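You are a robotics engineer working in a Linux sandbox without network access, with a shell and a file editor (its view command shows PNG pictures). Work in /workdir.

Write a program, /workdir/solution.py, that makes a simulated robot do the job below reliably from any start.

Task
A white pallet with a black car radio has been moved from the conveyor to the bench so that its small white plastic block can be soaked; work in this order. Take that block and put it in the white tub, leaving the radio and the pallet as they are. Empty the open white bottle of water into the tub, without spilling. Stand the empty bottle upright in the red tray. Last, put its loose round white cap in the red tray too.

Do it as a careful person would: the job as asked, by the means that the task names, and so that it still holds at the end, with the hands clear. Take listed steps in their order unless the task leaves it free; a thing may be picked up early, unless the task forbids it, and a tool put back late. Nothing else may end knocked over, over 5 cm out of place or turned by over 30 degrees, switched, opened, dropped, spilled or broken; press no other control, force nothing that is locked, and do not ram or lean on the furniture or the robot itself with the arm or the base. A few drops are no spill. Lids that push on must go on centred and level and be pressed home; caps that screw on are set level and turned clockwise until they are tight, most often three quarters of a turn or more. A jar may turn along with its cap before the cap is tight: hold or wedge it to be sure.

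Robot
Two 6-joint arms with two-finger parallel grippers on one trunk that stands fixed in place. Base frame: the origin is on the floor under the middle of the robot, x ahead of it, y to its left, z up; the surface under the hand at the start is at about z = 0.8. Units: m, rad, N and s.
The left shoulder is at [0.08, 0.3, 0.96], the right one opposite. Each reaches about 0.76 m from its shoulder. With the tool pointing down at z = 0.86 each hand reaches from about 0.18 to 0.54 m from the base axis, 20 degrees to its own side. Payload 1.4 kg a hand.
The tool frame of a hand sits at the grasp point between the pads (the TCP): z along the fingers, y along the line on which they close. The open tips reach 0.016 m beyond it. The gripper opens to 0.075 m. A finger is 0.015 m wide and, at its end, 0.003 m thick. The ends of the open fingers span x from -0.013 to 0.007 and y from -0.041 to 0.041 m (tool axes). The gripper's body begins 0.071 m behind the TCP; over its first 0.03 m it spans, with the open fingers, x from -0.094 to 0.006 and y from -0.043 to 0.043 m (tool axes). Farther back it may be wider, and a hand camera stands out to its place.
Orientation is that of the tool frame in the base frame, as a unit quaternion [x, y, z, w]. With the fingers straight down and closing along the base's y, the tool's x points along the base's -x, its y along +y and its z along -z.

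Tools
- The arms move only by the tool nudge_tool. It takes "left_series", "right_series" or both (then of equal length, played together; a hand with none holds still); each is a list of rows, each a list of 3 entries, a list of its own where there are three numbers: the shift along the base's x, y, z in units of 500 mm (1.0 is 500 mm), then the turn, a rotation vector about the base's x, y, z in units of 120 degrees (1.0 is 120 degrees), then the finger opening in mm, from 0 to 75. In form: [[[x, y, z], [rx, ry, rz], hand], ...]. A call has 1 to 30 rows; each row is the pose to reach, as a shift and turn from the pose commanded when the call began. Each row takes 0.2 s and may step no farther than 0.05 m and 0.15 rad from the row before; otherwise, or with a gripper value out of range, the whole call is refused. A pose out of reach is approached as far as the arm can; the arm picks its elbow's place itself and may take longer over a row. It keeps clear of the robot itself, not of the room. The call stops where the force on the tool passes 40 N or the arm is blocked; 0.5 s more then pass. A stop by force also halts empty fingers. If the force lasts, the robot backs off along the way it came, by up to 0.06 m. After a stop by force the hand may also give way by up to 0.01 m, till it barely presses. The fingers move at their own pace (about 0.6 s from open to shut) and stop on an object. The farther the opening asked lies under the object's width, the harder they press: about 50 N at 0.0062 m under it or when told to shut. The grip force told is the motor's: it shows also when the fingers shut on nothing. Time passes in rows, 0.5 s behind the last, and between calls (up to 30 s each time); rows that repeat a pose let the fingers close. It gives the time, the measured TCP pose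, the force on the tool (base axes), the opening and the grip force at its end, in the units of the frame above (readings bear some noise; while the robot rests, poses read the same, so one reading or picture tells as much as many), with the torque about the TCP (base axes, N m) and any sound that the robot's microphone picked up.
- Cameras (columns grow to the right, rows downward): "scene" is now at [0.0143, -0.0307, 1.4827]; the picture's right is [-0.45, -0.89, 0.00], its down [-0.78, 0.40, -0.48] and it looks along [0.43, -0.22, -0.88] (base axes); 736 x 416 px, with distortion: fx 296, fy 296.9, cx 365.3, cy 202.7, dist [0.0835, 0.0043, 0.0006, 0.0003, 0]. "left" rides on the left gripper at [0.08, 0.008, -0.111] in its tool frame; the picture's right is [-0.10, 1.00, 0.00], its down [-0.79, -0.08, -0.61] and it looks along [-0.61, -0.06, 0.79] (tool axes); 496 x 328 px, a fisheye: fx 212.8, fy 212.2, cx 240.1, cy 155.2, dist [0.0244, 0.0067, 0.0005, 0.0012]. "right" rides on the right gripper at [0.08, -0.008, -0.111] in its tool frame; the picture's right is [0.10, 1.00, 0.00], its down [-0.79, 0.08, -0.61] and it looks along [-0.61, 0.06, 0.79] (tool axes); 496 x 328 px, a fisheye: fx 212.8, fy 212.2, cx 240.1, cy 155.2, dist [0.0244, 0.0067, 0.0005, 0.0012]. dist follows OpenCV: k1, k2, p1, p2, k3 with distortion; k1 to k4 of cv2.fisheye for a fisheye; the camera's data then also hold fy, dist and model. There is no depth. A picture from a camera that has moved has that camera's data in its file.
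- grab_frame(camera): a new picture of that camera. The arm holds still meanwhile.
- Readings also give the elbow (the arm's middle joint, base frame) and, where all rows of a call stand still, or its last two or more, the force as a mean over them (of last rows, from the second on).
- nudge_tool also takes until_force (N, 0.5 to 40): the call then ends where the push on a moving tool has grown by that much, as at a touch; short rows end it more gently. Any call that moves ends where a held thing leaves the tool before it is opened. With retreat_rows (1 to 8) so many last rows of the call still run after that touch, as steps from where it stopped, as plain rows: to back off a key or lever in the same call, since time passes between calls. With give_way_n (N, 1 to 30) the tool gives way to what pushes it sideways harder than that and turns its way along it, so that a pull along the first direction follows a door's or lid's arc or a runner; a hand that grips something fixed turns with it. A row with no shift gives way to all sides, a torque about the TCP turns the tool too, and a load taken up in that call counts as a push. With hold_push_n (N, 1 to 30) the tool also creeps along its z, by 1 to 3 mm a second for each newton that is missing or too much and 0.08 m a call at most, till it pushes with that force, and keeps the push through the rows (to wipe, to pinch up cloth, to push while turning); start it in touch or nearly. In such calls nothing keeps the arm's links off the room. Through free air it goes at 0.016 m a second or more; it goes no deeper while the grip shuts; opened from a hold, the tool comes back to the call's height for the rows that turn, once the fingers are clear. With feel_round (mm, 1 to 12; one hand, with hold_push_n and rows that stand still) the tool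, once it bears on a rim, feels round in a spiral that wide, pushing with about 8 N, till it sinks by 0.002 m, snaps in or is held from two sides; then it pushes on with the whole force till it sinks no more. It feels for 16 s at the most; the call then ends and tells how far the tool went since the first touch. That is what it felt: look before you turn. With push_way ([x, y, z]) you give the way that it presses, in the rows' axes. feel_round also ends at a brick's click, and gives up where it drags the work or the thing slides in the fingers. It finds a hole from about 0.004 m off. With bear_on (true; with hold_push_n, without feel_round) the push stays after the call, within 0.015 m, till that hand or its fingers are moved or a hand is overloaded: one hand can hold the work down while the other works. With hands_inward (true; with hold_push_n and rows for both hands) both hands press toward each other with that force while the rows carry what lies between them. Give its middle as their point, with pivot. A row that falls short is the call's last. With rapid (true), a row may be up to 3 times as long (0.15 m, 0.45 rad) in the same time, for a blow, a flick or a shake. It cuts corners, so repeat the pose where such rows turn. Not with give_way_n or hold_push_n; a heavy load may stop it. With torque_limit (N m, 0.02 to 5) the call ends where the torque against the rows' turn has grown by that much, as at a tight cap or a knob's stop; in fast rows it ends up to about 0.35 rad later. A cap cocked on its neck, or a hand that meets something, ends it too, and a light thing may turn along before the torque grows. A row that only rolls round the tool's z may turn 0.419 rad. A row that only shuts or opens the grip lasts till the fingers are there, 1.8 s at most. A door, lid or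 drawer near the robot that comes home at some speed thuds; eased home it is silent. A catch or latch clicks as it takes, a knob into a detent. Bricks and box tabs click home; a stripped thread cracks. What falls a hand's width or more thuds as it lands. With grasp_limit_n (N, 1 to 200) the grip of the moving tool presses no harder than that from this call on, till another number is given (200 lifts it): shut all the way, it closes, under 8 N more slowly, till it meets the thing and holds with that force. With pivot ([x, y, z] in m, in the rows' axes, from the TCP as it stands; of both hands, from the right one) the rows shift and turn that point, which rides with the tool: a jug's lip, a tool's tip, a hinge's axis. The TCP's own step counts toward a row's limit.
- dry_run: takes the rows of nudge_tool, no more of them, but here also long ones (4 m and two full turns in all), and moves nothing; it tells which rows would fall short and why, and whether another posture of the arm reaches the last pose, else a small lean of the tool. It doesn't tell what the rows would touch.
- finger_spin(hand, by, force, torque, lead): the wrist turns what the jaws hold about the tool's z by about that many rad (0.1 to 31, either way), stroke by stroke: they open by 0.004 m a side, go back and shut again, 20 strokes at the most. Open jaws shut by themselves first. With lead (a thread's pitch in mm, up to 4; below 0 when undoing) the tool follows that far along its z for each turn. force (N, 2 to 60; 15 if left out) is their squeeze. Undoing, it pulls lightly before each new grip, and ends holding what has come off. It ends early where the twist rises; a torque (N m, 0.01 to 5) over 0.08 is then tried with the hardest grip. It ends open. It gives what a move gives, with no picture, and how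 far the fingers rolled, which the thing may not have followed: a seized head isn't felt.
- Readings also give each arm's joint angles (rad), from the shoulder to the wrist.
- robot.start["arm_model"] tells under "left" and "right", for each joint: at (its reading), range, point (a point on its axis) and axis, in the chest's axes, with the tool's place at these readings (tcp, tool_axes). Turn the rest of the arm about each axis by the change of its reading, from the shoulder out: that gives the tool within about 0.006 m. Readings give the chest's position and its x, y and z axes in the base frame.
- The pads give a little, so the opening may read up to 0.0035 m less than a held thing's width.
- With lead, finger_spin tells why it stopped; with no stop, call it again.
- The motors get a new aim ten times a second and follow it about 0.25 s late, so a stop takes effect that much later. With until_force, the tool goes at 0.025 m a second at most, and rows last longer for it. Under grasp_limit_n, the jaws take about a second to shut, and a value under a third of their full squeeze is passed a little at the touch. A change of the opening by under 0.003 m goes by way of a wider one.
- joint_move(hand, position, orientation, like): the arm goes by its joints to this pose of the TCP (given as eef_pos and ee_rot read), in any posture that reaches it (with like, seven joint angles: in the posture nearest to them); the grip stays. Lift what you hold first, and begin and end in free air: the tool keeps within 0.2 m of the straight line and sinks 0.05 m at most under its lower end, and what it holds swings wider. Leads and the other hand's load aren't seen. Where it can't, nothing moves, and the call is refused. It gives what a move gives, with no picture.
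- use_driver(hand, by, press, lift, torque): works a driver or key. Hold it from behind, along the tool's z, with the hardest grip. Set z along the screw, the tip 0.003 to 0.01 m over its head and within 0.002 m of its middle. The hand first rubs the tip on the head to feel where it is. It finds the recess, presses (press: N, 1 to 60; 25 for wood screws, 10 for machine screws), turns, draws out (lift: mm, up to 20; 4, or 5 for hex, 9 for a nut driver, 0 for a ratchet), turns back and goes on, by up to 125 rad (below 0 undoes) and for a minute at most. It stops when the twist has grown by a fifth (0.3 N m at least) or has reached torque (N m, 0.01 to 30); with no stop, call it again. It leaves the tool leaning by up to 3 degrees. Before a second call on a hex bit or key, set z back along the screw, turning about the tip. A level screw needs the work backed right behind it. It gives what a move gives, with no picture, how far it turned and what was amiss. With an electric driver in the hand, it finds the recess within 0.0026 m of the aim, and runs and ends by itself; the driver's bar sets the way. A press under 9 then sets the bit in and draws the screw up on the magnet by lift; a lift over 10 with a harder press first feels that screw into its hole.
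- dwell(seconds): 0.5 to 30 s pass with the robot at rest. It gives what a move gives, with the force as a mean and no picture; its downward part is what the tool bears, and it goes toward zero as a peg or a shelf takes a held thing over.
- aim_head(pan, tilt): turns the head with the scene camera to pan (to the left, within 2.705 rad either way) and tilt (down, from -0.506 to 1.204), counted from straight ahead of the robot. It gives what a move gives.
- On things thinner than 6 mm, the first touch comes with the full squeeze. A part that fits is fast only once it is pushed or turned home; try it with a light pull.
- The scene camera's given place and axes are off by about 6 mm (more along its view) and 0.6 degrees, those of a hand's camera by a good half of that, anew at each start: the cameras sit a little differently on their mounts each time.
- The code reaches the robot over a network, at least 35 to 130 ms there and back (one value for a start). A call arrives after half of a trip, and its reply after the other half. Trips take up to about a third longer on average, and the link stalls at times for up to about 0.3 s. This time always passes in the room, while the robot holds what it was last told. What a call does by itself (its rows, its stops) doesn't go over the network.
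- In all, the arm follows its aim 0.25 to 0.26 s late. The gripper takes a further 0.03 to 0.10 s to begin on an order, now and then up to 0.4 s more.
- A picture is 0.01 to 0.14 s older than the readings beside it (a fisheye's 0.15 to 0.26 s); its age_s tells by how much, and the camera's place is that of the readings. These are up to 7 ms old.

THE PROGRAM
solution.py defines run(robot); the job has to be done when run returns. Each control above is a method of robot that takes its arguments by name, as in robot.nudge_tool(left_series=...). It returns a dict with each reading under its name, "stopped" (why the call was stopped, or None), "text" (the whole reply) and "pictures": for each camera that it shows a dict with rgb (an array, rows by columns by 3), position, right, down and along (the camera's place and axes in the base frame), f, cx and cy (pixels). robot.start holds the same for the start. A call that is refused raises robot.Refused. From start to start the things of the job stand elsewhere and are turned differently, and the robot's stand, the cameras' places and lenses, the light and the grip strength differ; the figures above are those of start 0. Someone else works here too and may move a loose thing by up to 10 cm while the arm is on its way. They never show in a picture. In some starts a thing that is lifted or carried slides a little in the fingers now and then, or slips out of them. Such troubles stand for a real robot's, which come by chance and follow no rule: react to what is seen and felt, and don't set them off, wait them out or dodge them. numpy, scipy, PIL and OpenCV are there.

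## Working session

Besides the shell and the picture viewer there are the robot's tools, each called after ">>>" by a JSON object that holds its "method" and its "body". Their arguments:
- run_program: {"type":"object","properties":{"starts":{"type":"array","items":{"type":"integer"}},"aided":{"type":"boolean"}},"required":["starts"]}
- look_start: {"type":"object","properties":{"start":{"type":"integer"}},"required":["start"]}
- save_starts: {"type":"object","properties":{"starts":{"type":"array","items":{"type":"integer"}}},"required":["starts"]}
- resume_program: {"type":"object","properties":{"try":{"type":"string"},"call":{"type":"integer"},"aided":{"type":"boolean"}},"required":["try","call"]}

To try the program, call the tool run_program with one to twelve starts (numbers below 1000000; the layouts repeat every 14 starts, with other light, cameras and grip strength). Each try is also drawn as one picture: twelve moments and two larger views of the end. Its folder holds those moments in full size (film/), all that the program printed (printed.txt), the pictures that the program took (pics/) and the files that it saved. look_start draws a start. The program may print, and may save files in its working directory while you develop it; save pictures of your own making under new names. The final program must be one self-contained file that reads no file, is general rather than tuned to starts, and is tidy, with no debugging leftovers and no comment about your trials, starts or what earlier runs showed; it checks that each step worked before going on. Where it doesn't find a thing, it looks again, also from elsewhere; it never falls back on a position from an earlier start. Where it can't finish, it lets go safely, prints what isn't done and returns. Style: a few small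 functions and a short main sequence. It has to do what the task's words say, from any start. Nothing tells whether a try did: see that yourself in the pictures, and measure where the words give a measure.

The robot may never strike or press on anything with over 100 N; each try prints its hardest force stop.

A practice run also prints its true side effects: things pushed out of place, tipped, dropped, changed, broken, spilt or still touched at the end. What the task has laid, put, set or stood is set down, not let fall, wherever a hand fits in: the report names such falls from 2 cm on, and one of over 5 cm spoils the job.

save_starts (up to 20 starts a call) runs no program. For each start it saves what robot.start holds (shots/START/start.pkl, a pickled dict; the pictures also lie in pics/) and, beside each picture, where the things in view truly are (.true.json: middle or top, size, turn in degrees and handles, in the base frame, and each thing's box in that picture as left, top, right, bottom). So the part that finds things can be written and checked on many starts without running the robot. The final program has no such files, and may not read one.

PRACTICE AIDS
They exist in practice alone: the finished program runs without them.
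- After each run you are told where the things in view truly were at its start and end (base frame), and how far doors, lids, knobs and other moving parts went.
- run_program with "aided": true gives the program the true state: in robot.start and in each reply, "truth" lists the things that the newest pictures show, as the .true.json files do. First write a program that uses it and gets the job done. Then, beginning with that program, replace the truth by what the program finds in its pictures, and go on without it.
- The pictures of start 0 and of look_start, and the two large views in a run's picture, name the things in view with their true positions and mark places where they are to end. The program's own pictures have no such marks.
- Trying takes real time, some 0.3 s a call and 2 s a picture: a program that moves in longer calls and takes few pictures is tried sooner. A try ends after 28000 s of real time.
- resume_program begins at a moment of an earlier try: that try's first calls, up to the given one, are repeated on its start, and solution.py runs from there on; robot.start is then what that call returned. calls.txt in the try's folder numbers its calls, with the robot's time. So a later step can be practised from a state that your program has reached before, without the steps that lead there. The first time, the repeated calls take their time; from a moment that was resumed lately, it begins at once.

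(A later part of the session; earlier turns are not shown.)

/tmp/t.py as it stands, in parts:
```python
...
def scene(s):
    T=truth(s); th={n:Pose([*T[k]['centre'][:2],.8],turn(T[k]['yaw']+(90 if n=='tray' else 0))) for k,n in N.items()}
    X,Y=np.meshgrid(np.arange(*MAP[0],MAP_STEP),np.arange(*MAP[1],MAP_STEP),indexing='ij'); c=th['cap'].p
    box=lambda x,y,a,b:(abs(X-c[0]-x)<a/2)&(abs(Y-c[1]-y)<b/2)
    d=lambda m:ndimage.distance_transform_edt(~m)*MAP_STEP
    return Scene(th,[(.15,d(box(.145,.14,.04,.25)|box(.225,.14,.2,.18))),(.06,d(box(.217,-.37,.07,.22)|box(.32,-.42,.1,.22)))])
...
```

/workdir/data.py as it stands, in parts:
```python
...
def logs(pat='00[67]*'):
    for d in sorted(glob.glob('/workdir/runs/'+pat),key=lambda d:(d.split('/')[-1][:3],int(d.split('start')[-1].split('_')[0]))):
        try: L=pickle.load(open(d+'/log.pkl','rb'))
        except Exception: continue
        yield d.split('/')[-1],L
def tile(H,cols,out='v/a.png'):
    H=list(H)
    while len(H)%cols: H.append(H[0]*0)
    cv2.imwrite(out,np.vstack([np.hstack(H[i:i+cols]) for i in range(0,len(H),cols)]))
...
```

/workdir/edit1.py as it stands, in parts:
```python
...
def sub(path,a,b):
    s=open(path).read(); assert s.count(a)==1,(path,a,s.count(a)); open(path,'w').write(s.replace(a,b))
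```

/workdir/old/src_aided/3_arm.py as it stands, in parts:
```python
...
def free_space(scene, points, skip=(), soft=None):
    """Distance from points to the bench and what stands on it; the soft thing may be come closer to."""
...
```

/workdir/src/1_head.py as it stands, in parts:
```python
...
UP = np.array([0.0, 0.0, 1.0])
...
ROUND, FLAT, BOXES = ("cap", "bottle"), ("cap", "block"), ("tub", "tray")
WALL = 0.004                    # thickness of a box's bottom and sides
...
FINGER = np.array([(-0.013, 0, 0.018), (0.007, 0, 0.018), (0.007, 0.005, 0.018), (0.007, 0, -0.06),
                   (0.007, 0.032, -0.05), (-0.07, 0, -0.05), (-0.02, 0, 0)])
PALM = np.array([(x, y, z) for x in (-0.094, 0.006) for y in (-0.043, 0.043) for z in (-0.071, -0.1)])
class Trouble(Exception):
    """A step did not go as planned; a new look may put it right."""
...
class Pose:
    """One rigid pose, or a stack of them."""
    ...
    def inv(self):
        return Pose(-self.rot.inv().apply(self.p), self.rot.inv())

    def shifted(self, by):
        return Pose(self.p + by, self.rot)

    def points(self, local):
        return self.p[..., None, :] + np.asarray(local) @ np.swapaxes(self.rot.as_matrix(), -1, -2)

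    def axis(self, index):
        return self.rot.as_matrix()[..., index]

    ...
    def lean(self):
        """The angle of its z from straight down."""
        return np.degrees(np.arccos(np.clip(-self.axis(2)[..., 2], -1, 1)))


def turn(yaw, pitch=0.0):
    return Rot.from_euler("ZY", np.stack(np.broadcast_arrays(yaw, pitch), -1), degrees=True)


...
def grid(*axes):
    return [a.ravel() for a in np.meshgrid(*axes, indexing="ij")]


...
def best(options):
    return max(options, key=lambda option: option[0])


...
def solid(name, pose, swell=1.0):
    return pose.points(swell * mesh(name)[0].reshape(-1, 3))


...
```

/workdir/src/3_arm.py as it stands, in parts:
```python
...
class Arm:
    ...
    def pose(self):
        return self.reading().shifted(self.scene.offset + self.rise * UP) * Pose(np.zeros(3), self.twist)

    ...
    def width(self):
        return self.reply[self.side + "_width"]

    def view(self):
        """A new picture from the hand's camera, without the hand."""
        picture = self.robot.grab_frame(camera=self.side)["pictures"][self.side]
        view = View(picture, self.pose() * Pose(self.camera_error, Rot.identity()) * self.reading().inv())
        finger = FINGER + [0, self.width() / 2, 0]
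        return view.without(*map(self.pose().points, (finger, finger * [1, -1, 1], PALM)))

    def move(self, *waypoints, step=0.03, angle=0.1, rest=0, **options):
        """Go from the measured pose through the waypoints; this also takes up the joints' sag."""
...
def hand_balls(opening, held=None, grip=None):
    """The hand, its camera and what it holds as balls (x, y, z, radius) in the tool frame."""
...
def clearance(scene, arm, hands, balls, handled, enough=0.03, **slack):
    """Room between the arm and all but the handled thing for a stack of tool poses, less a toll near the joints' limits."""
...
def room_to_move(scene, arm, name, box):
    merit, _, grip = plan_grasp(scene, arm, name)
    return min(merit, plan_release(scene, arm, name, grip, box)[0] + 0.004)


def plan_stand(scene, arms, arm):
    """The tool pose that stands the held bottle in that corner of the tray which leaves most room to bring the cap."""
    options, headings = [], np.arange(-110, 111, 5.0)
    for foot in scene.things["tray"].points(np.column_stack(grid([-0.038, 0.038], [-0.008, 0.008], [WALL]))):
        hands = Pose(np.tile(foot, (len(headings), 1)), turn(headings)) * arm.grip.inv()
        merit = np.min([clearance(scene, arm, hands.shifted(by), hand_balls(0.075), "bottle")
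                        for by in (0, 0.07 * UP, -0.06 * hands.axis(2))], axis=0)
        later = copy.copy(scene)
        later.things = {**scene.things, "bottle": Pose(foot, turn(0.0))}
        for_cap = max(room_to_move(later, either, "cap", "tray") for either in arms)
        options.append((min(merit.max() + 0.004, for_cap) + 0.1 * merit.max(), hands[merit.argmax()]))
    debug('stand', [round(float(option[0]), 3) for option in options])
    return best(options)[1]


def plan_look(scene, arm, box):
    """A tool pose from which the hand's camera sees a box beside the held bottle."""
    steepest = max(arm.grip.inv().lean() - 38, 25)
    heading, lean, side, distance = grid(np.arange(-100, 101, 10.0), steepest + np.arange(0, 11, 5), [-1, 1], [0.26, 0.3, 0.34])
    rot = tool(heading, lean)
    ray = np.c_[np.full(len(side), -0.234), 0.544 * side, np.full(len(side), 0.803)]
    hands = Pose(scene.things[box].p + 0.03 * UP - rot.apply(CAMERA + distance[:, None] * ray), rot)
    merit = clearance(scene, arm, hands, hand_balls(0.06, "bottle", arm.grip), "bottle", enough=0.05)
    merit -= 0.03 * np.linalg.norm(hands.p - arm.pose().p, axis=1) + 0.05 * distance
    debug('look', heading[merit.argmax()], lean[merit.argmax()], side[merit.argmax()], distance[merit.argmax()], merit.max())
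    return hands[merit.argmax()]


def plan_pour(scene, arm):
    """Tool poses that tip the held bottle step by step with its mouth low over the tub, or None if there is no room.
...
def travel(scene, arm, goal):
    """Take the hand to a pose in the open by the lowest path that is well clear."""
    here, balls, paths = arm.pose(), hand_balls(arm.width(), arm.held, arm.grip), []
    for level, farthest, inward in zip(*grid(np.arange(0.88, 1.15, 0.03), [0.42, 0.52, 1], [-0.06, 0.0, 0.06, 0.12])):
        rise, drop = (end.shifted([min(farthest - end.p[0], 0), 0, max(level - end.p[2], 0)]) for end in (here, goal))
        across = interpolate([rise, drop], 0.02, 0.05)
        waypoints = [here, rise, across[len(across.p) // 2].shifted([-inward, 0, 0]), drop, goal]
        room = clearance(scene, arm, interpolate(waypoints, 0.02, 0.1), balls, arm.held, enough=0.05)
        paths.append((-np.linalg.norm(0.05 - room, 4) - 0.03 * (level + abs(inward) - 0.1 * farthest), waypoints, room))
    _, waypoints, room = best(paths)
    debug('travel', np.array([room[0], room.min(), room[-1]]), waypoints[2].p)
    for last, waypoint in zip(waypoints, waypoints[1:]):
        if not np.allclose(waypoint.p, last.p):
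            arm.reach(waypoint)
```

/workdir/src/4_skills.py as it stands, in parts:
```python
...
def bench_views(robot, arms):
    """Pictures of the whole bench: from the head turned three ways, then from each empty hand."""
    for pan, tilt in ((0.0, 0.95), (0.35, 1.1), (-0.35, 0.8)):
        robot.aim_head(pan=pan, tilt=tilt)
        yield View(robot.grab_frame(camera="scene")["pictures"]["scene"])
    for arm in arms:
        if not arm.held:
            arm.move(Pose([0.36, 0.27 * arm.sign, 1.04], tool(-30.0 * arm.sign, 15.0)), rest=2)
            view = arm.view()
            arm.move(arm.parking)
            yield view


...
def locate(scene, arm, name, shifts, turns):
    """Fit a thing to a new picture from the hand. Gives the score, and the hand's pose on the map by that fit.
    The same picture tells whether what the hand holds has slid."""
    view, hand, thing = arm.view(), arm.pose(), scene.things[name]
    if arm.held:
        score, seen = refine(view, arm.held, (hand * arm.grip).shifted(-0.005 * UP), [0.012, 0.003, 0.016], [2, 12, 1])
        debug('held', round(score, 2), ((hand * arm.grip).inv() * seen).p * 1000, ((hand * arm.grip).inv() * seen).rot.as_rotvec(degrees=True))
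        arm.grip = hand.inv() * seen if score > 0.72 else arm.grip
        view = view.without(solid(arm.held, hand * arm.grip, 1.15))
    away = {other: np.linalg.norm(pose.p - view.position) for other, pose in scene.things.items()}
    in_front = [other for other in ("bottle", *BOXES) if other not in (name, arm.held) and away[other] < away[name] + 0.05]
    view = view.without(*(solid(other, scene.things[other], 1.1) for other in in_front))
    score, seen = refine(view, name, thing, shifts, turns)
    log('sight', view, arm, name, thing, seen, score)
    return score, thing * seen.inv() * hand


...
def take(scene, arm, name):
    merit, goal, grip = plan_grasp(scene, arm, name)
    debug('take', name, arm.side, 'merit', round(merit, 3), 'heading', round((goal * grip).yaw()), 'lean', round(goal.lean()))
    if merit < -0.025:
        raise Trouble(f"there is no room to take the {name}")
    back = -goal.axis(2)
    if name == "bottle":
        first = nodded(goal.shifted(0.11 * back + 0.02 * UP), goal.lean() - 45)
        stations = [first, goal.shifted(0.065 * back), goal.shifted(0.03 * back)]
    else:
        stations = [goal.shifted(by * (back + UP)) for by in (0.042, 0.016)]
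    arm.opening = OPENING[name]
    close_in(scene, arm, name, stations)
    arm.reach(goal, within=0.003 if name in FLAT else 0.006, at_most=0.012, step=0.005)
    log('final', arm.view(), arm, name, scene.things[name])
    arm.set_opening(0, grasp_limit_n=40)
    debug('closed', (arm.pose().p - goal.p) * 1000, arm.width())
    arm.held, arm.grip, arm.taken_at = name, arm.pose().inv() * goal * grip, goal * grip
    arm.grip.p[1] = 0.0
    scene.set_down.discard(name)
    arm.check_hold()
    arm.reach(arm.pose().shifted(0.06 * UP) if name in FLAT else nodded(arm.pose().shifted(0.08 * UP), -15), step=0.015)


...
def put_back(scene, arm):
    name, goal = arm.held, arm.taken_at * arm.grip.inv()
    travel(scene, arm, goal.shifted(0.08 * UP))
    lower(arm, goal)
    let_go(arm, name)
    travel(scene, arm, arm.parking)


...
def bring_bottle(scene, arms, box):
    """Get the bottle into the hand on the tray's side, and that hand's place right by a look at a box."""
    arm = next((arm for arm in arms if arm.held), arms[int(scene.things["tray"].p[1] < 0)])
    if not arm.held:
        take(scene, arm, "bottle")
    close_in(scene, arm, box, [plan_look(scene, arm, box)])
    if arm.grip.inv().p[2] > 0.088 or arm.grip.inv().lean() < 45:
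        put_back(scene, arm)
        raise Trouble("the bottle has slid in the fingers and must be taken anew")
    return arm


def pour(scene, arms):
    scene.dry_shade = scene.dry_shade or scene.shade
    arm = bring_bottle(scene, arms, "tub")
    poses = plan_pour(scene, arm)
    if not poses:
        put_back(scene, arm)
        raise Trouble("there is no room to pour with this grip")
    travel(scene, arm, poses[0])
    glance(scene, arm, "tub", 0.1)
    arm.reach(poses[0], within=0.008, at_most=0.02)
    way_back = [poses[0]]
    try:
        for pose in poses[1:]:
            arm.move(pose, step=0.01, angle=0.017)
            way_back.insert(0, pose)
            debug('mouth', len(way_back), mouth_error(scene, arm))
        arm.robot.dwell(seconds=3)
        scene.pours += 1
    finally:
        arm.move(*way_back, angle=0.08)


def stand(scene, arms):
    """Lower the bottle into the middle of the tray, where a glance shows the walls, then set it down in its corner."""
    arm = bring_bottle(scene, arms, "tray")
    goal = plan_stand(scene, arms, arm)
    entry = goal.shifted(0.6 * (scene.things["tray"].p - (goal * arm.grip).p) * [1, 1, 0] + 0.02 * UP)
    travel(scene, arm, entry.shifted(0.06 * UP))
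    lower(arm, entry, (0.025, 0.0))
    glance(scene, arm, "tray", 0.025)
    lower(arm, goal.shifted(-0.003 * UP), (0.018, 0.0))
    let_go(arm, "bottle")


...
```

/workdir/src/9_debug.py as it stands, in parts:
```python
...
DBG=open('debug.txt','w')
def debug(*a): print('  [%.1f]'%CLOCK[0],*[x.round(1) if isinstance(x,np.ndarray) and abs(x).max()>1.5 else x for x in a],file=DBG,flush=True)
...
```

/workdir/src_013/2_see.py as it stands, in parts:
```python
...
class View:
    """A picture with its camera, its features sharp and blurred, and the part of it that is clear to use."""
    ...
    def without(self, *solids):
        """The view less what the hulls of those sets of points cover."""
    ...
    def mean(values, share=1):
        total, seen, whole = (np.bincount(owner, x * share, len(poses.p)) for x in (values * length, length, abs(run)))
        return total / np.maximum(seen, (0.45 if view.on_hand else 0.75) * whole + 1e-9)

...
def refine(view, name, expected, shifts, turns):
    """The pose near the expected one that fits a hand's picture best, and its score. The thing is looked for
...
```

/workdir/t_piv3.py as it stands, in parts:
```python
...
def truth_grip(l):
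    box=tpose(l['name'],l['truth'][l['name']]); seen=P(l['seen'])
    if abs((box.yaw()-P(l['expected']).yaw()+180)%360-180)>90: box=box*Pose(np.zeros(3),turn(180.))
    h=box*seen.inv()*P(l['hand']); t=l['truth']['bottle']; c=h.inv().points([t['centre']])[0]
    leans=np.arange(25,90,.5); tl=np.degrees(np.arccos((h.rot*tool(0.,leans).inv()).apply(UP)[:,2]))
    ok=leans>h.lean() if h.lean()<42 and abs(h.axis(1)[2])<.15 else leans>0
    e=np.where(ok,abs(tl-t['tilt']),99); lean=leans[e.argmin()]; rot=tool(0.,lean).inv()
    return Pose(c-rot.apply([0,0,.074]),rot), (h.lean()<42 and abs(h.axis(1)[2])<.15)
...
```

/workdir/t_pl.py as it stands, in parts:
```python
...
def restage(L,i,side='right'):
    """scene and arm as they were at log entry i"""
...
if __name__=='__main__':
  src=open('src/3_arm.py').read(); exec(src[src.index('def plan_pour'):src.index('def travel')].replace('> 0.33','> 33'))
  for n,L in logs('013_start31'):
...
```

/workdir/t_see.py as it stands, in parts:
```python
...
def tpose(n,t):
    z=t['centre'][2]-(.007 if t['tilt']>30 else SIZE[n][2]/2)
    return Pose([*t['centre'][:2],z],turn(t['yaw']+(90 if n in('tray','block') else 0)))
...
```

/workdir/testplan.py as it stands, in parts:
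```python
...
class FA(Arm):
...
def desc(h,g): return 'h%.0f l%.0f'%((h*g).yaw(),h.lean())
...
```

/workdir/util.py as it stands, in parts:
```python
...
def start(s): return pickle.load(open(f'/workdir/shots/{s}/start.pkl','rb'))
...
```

```bash
cd /workdir && cat > t_piv4.py <<'E'
exec(open('t_piv3.py').read().split('cases=[]')[0])
exec('def truth_grip'+open('t_piv3.py').read().split('def truth_grip')[1].split('def work')[0])
def work(a):
    n,L=a; res=[]; flat=[]
    for i,l in enumerate(L):
        if l['tag']=='final':
            f=l; h=P(f['hand']); e=P(f['expected'])
            yaw=float(np.degrees(np.arctan2(h.axis(2)[1],h.axis(2)[0])))
            if l['name']=='block': yaw=e.yaw() if abs((e.yaw()-yaw+180)%360-180)<90 else e.yaw()+180
            g0=h.inv()*Pose(e.p,turn(float(yaw))); g0.p[1]=0; G=[g0,g0]
        if not(l['tag']=='sight' and l['held']): continue
        h=P(l['hand']); v=View(l['pic']); fin=FINGER+[0,l['width']/2,0]
        v1=v.without(*map(h.points,(fin,fin*[1,-1,1],PALM))); v2=v.without(h.points(PALM)); sc=[]
        if l['held']=='bottle':
            for k,sx in enumerate((.012,.006)):
                s,seen=refine(v2,'bottle',(h*G[k]).shifted(-.005*UP),[sx,.003,.016],[2,12,1]); sc.append(s)
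                if s>.72: G[k]=h.inv()*seen
            tg,ok=truth_grip(l)
            def err(g): 
                d=tg.inv()*g; return [*(d.points([[0,0,0]])[0][[0,2]]*1000),d.points([[0,0,.148]])[0][0]*1000,g.inv().lean()-tg.inv().lean()]
            if ok and l['score']>.9: res.append((n,l['clock'],np.array([err(g0),err(P(l['grip'])),err(G[0]),err(G[1])]),sc))
        else:
            for k,vv in enumerate((v1,v2)):
                s,seen=refine(vv,l['held'],(h*G[k]).shifted(-.005*UP),[.012,.003,.016],[2,12,1]); sc.append(s)
                if s>.72: G[k]=h.inv()*seen
            box=tpose(l['name'],l['truth'][l['name']])
            if abs((box.yaw()-P(l['expected']).yaw()+180)%360-180)>90: box=box*Pose(np.zeros(3),turn(180.))
            ht=box*P(l['seen']).inv()*h; c=np.array(l['truth'][l['held']]['centre'])
            flat.append((n,l['held'],np.array([g.rot.inv().apply(ht.rot.inv().apply((ht*g).points([[0,0,.009]])[0]-c))*1000 for g in (g0,*G)]),sc))
    return res,flat
A=Pool(2).map(work,[x for p in ('019*','014*','013*') for x in logs(p)],1)
R=[r for a in A for r in a[0]]; F=[r for a in A for r in a[1]]
for n,c,o,sc in R:
    if abs(o[2:]).max()>13 or min(sc)<.8: print(n,round(c),*o.round().astype(int).tolist(),np.round(sc,2))
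np.set_printoptions(precision=1)
E=np.array([r[2] for r in R]); print('mean',E.mean(0),'rms',np.sqrt((E**2).mean(0)),'max',abs(E).max(0),sep='\n'); print(np.percentile([r[3] for r in R],[0,10,50],axis=0).round(2).tolist())
for nm in FLAT:
    E=np.array([r[2] for r in F if r[1]==nm]); print(nm,len(E),'mean',E.mean(0),'rms',np.sqrt((E**2).mean(0)),'max',abs(E).max(0),sep='\n'); print(np.percentile([r[3] for r in F if r[1]==nm],[0,10,50],axis=0).round(2).tolist())
E
time OMP_NUM_THREADS=1 python3 t_piv4.py
```

```text
019_start60 134 [5, 0, 8, 1] [4, -2, -5, -3] [3, -2, -2, -2] [3, -3, 3, 0] [0.85 0.79]
019_start60 198 [-3, 9, 2, 2] [0, 7, -26, -10] [-2, 5, -10, -3] [-2, 6, -10, -3] [0.76 0.75]
019_start60 202 [-3, 9, 3, 2] [3, 7, -35, -15] [-4, 6, -6, -1] [-4, 6, -6, -1] [0.74 0.74]
019_start60 235 [-5, 7, 14, 7] [1, 2, -13, -6] [-5, 4, -1, 2] [-5, 4, 0, 2] [0.75 0.74]
019_start65 135 [-2, -3, -3, -1] [3, -2, -27, -11] [-2, -3, -3, -1] [-2, -3, -3, -1] [0.7  0.67]
019_start65 199 [-11, 5, -11, 0] [-8, 6, -37, -11] [-13, 3, -11, 1] [-13, 3, -11, 1] [0.77 0.76]
019_start65 203 [-11, 4, -10, 0] [-9, 5, -35, -10] [-12, 2, -11, 0] [-11, 2, -10, 0] [0.79 0.78]
019_start68 108 [5, -3, -2, -2] [-1, 0, 3, 2] [5, -3, -2, -2] [5, -3, -2, -2] [0.71 0.7 ]
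019_start68 112 [4, -4, -3, -3] [1, -1, -7, -3] [2, -1, -5, -3] [2, -1, -5, -3] [0.82 0.8 ]
019_start68 176 [-7, 1, -14, -3] [-11, 3, -11, 0] [-12, 3, -10, 1] [-12, 3, -10, 1] [0.73 0.72]
019_start68 180 [-7, 2, -14, -3] [-11, 3, -11, 0] [-11, 3, -11, 0] [-11, 3, -12, 0] [0.76 0.76]
019_start69 116 [-6, 4, 0, 2] [-5, 0, -9, -1] [-2, -2, -13, -4] [-2, -2, -14, -4] [0.9 0.9]
019_start73 108 [3, 3, 0, -1] [-6, 3, -4, 1] [-1, 1, -10, -4] [-3, 2, -5, -1] [0.82 0.73]
014_start52 161 [-3, -3, -12, -3] [-5, -2, -9, -2] [-3, -3, -12, -3] [-3, -3, -12, -3] [0.7  0.69]
014_start52 227 [-21, 20, 18, 15] [-8, 8, 3, 5] [-20, 20, 18, 15] [-19, 19, 19, 15] [0.65 0.63]
014_start52 231 [-21, 20, 17, 15] [-5, 6, -7, -1] [-5, 6, -8, -1] [-20, 19, 18, 15] [0.72 0.68]
014_start54 104 [3, -1, 6, 1] [3, -1, -5, -3] [3, -2, -2, -2] [4, -2, -1, -2] [0.79 0.75]
014_start56 108 [-3, 2, -4, 0] [-4, 1, -5, 0] [-4, 0, -6, -1] [-4, 0, -6, -1] [0.81 0.8 ]
014_start59 172 [3, 2, 6, 1] [3, 1, -3, -2] [5, 0, -5, -4] [4, 0, -2, -2] [0.79 0.77]
014_start63 95 [-1, -1, -4, -1] [-4, -3, -5, 0] [-2, -4, -8, -2] [-2, -4, -8, -2] [0.8  0.76]
014_start63 99 [-1, 0, -3, -1] [-3, -2, -4, 0] [2, -3, -12, -5] [2, -3, -12, -5] [0.77 0.76]
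014_start63 158 [1, 1, 1, 0] [-1, 2, -20, -8] [-3, 0, -3, 0] [-4, 0, -2, 1] [0.8  0.78]
014_start63 162 [-1, 1, 0, 0] [-2, 2, -22, -8] [-5, -1, -5, 0] [-5, -1, -3, 1] [0.77 0.76]
013_start28 102 [-2, -8, -15, -5] [-2, -2, -9, -3] [0, -3, -10, -4] [0, -3, -10, -4] [0.8 0.8]
013_start28 164 [1, -6, -5, -2] [-3, 0, 2, 2] [-2, 0, 1, 1] [-2, 0, 1, 1] [0.73 0.79]
013_start28 168 [1, -6, -7, -3] [-2, 0, -2, 0] [-3, 0, -2, 1] [-3, 0, -2, 1] [0.75 0.73]
013_start29 158 [-9, 9, -3, 2] [-8, 4, -7, 0] [-7, 1, -12, -2] [-7, 1, -11, -2] [0.74 0.73]
013_start29 162 [-11, 8, -4, 3] [-13, 6, -5, 3] [-12, 5, -7, 2] [-12, 5, -6, 2] [0.74 0.74]
013_start31 168 [-14, 7, -1, 5] [-10, 3, -14, -1] [-9, 3, -16, -3] [-8, 3, -16, -3] [1.01 0.99]
013_start31 172 [-12, 4, 3, 6] [-9, 0, -10, 0] [-6, 0, -15, -3] [-5, -1, -16, -4] [1.05 1.04]
013_start31 176 [-11, 4, 4, 6] [-6, -1, -11, -2] [-5, -1, -14, -4] [-5, -1, -14, -4] [1.06 1.05]
013_start38 156 [-5, 1, -9, -1] [-1, 1, -12, -4] [0, 1, -13, -5] [0, 1, -13, -5] [0.78 0.77]
013_start38 160 [-5, 0, -9, -1] [-5, 1, -6, 0] [-3, -1, -9, -2] [-3, -1, -9, -2] [0.77 0.77]
013_start44 98 [-3, 5, -3, 0] [-9, 1, -12, -1] [-8, 0, -14, -2] [-7, 0, -14, -3] [1.02 0.89]
013_start44 102 [-3, 6, 0, 1] [-8, 0, -15, -3] [-7, 0, -15, -3] [-7, 0, -15, -3] [1.08 1.06]
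013_start44 165 [-1, 10, 5, 2] [-11, 1, -13, -1] [-10, 1, -14, -1] [-10, 1, -14, -2] [0.93 0.9 ]
mean
[[-4.4  3.3  0.7  2. ]
 [-4.   1.6 -9.3 -2.1]
 [-4.   1.  -6.9 -1.1]
 [-4.3  1.2 -6.2 -0.7]]
rms
[[ 8.2  7.6  8.5  5. ]
 [ 5.7  3.4 12.4  4.1]
 [ 6.2  3.9  8.7  2.8]
 [ 6.5  4.3  8.7  3.3]]
max
[[26.4 26.8 21.1 18.7]
 [12.6  8.1 36.5 15. ]
 [20.4 19.9 18.4 15.2]
 [20.3 18.7 19.1 15.1]]
[[0.65, 0.63], [0.74, 0.73], [0.84, 0.83]]
cap
25
mean
[[ 0.2 -0.5 -0. ]
 [-0.7 -0.6  1.7]
 [-0.  -0.6  0.9]]
rms
[[1.1 1.2 0.9]
 [3.3 1.2 3.9]
 [1.1 1.2 1.5]]
max
[[ 1.9  3.5  1.9]
 [12.5  2.8 17.5]
 [ 2.3  3.3  3.1]]
[[0.45, 0.45], [0.52, 0.54], [0.75, 0.68]]
block
25
mean
[[-1.4 -0.1  3.9]
 [ 0.4 -0.6  1.3]
 [-2.1 -0.3  1.9]]
rms
[[2.8 1.9 5.6]
 [5.7 2.1 2. ]
 [3.6 1.9 2.3]]
max
[[ 7.1  4.2 13.4]
 [20.1  4.4  4.7]
 [ 7.9  4.1  4.9]]
[[0.6, 0.54], [0.79, 0.68], [1.17, 1.07]]
real	4m21.849s
user	8m20.219s
sys	0m14.655s
```

```bash
cd /workdir && grep -h "travel" runs/01[2349]*/debug.txt | python3 -c "
import sys,re
n=0
for l in sys.stdin:
    a=[float(x) for x in re.findall(r'-?\d+\.?\d*(?:e-?\d+)?',l)]; n+=1
    if a[2]<0.005: print(l.strip())
print(n)"; grep -h " stand \[" runs/01[2349]*/debug.txt | cut -c1-80 | awk '{$1="";print}' | sort | uniq -c | head -40
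```

```text
[103.3] travel [0.049 0.004 0.004] [0.354 0.03  0.921]
[142.3] travel [-0.011 -0.011  0.05 ] [ 0.347 -0.265  0.985]
[36.8] travel [0.013 0.002 0.009] [0.406 0.032 0.897]
[54.5] travel [-0.002 -0.019  0.05 ] [0.43  0.262 1.012]
[55.0] travel [0.007 0.002 0.05 ] [0.32  0.266 0.984]
[235.5] travel [0.004 0.004 0.05 ] [0.302 0.191 0.979]
[223.4] travel [0.035 0.    0.009] [ 0.318 -0.066  0.94 ]
[202.1] travel [ 0.05  -0.177 -0.177] [ 0.47  -0.239  0.939]
[234.9] travel [ 0.05  -0.114 -0.114] [ 0.392 -0.087  0.954]
375
      1  stand [0.007, 0.005, 0.012, 0.01]
      1  stand [0.008, 0.006, 0.011, 0.009]
      1  stand [0.009, 0.01, 0.014, 0.014]
      2  stand [0.01, 0.009, 0.015, 0.015]
      1  stand [0.01, 0.01, 0.014, 0.013]
      1  stand [0.01, 0.012, 0.016, 0.014]
      1  stand [0.011, 0.009, 0.014, 0.012]
      1  stand [0.011, 0.009, 0.014, 0.015]
      1  stand [0.011, 0.01, 0.015, 0.015]
      1  stand [0.011, 0.011, 0.01, 0.008]
      1  stand [0.012, 0.01, 0.011, 0.01]
      1  stand [0.013, 0.012, 0.016, 0.013]
      1  stand [0.014, 0.013, 0.011, 0.01]
      1  stand [0.014, 0.014, 0.022, 0.021]
      1  stand [0.014, 0.015, 0.01, 0.009]
      1  stand [0.014, 0.015, 0.021, 0.021]
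      1  stand [0.015, 0.014, 0.017, 0.016]
      1  stand [0.015, 0.015, 0.01, 0.009]
      1  stand [0.016, 0.015, 0.022, 0.022]
      1  stand [0.016, 0.016, 0.012, 0.01]
      1  stand [0.017, 0.015, 0.016, 0.014]
      1  stand [0.018, 0.015, 0.022, 0.022]
      1  stand [0.019, 0.019, 0.015, 0.015]
```

```bash
cd /workdir && cp -r src src_019 && cat > e.py <<'E'
from edit1 import sub
A='src/3_arm.py'; K='src/4_skills.py'
sub(A,'''        """A new picture from the hand's camera, without the hand."""
''','''        """A new picture from the hand's camera, without the palm."""
''')
sub(A,'''        finger = FINGER + [0, self.width() / 2, 0]
        return view.without(*map(self.pose().points, (finger, finger * [1, -1, 1], PALM)))
''','''        return view.without(self.pose().points(PALM))

    def fingers(self):
        return [self.pose().points((FINGER + [0, self.width() / 2, 0]) * [1, side, 1]) for side in (-1, 1)]
''')
sub(K,'''            view = arm.view()
            arm.move(arm.parking)''','''            view = arm.view().without(*arm.fingers())
            arm.move(arm.parking)''')
sub(K,'''        arm.grip = hand.inv() * seen if score > 0.72 else arm.grip
''','''        if score > (0.72 if arm.held in FLAT else 0.6):
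            arm.grip = hand.inv() * seen
''')
sub(K,'''    view = view.without(*(solid(other, scene.things[other], 1.1) for other in in_front))
''','''    view = view.without(*arm.fingers(), *(solid(other, scene.things[other], 1.1) for other in in_front))
''')
s=open(A).read()
a=s.index('def plan_stand'); b=s.index('def plan_look')
s=s[:a]+'''def plan_set_down(scene, arm, foot):
    """The merit and tool pose of the best way to set the held thing upright on a spot."""
    headings = np.arange(-110, 111, 5.0)
    hands = Pose(np.tile(foot, (len(headings), 1)), turn(headings)) * arm.grip.inv()
    merit = np.min([clearance(scene, arm, hands.shifted(by), hand_balls(0.075), arm.held)
                    for by in (0, 0.07 * UP, -0.06 * hands.axis(2))], axis=0)
    return merit.max(), hands[merit.argmax()]


def plan_put_back(scene, arm):
    """The tool pose that sets the held thing down where it was taken, or as near to that as its grip allows."""
    options, shifts = [], np.linspace(-0.04, 0.04, 5)
    for shift in np.column_stack(grid(shifts, shifts, [0])):
        merit, hand = plan_set_down(scene, arm, arm.taken_at + shift)
        room = scene.free_space(solid(arm.held, hand * arm.grip), bench=1.0, **{arm.held: 1.0}).min()
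        options.append((min(merit, room) - 0.1 * np.linalg.norm(shift), hand))
    debug('put back', round(best(options)[0], 3), (best(options)[1] * arm.grip).p - arm.taken_at)
    return best(options)[1]


def plan_stand(scene, arms, arm):
    """The tool pose that stands the held bottle in that corner of the tray which leaves most room to bring the cap,
    or None if there is no room."""
    options = []
    for foot in scene.things["tray"].points(np.column_stack(grid([-0.038, 0.038], [-0.008, 0.008], [WALL]))):
        merit, hand = plan_set_down(scene, arm, foot)
        later = copy.copy(scene)
        later.things = {**scene.things, "bottle": Pose(foot, turn(0.0))}
        if merit > -0.005:
            for_cap = max(room_to_move(later, either, "cap", "tray") for either in arms)
            options.append((min(merit + 0.004, for_cap) + 0.1 * merit, hand))
    debug('stand', [round(float(option[0]), 3) for option in options])
    return best(options)[1] if options else None


'''+s[b:]
open(A,'w').write(s)
sub(A,'''    for last, waypoint in zip(waypoints, waypoints[1:]):
        if not np''','''    if room.min() < min(room[0], 0) - 0.03:
        raise Trouble(f"the {arm.side} hand has no clear way")
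    for last, waypoint in zip(waypoints, waypoints[1:]):
        if not np''')
sub(K,"arm.pose().inv() * goal * grip, goal * grip\n","arm.pose().inv() * goal * grip, (goal * grip).p\n")
sub(K,"    name, goal = arm.held, arm.taken_at * arm.grip.inv()\n","    name, goal = arm.held, plan_put_back(scene, arm)\n")
sub(K,'''    if arm.grip.inv().p[2] > 0.088 or arm.grip.inv().lean() < 45:
        put_back(scene, arm)
        raise Trouble("the bottle has slid in the fingers and must be taken anew")
    return arm
''','''    return arm


def reject_grip(scene, arm):
    put_back(scene, arm)
    raise Trouble("the bottle sits badly in the fingers and must be taken anew")
''')
sub(K,'''    poses = plan_pour(scene, arm)
    if not poses:
        put_back(scene, arm)
        raise Trouble("there is no room to pour with this grip")
''','''    slid = arm.grip.inv().p[2] > 0.088 or arm.grip.inv().lean() < 45
    poses = None if slid else plan_pour(scene, arm)
    if not poses:
        reject_grip(scene, arm)
''')
sub(K,'''    goal = plan_stand(scene, arms, arm)
''','''    goal = plan_stand(scene, arms, arm)
    if not goal:
        reject_grip(scene, arm)
''')
E
python3 e.py && cat > t_pb.py <<'E'
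exec(open('t_pl.py').read().split('if __name__')[0])
for n,L in logs('019_start60'):
    i=[i for i,l in enumerate(L) if round(l['clock'])==202][0]
    S,B=restage(L,i); B.taken_at=np.array([.61,-.108,.8]); t0=time.time()
    g=plan_put_back(S,B); print(DBG[-1],desc(g,B.grip),time.time()-t0); travel(S,B,g.shifted(.08*UP)); print(DBG[-1])
    class R: start=start(0)
    A=FA(R,S,'left'); A.at=A.parking
    g=plan_stand(S,[A,B],B); print(DBG[-1],desc(g,B.grip))
E
OMP_NUM_THREADS=1 python3 t_pb.py; python3 build.py dev
```

```text
('put back', np.float64(0.025), array([-0.02, -0.02,  0.  ])) h15 l39 0.06232285499572754
('reach', array([-19.558,  -1.879,   3.611]))
('stand', [0.009, 0.009, 0.013, 0.013]) h0 l39
1023 lines
```

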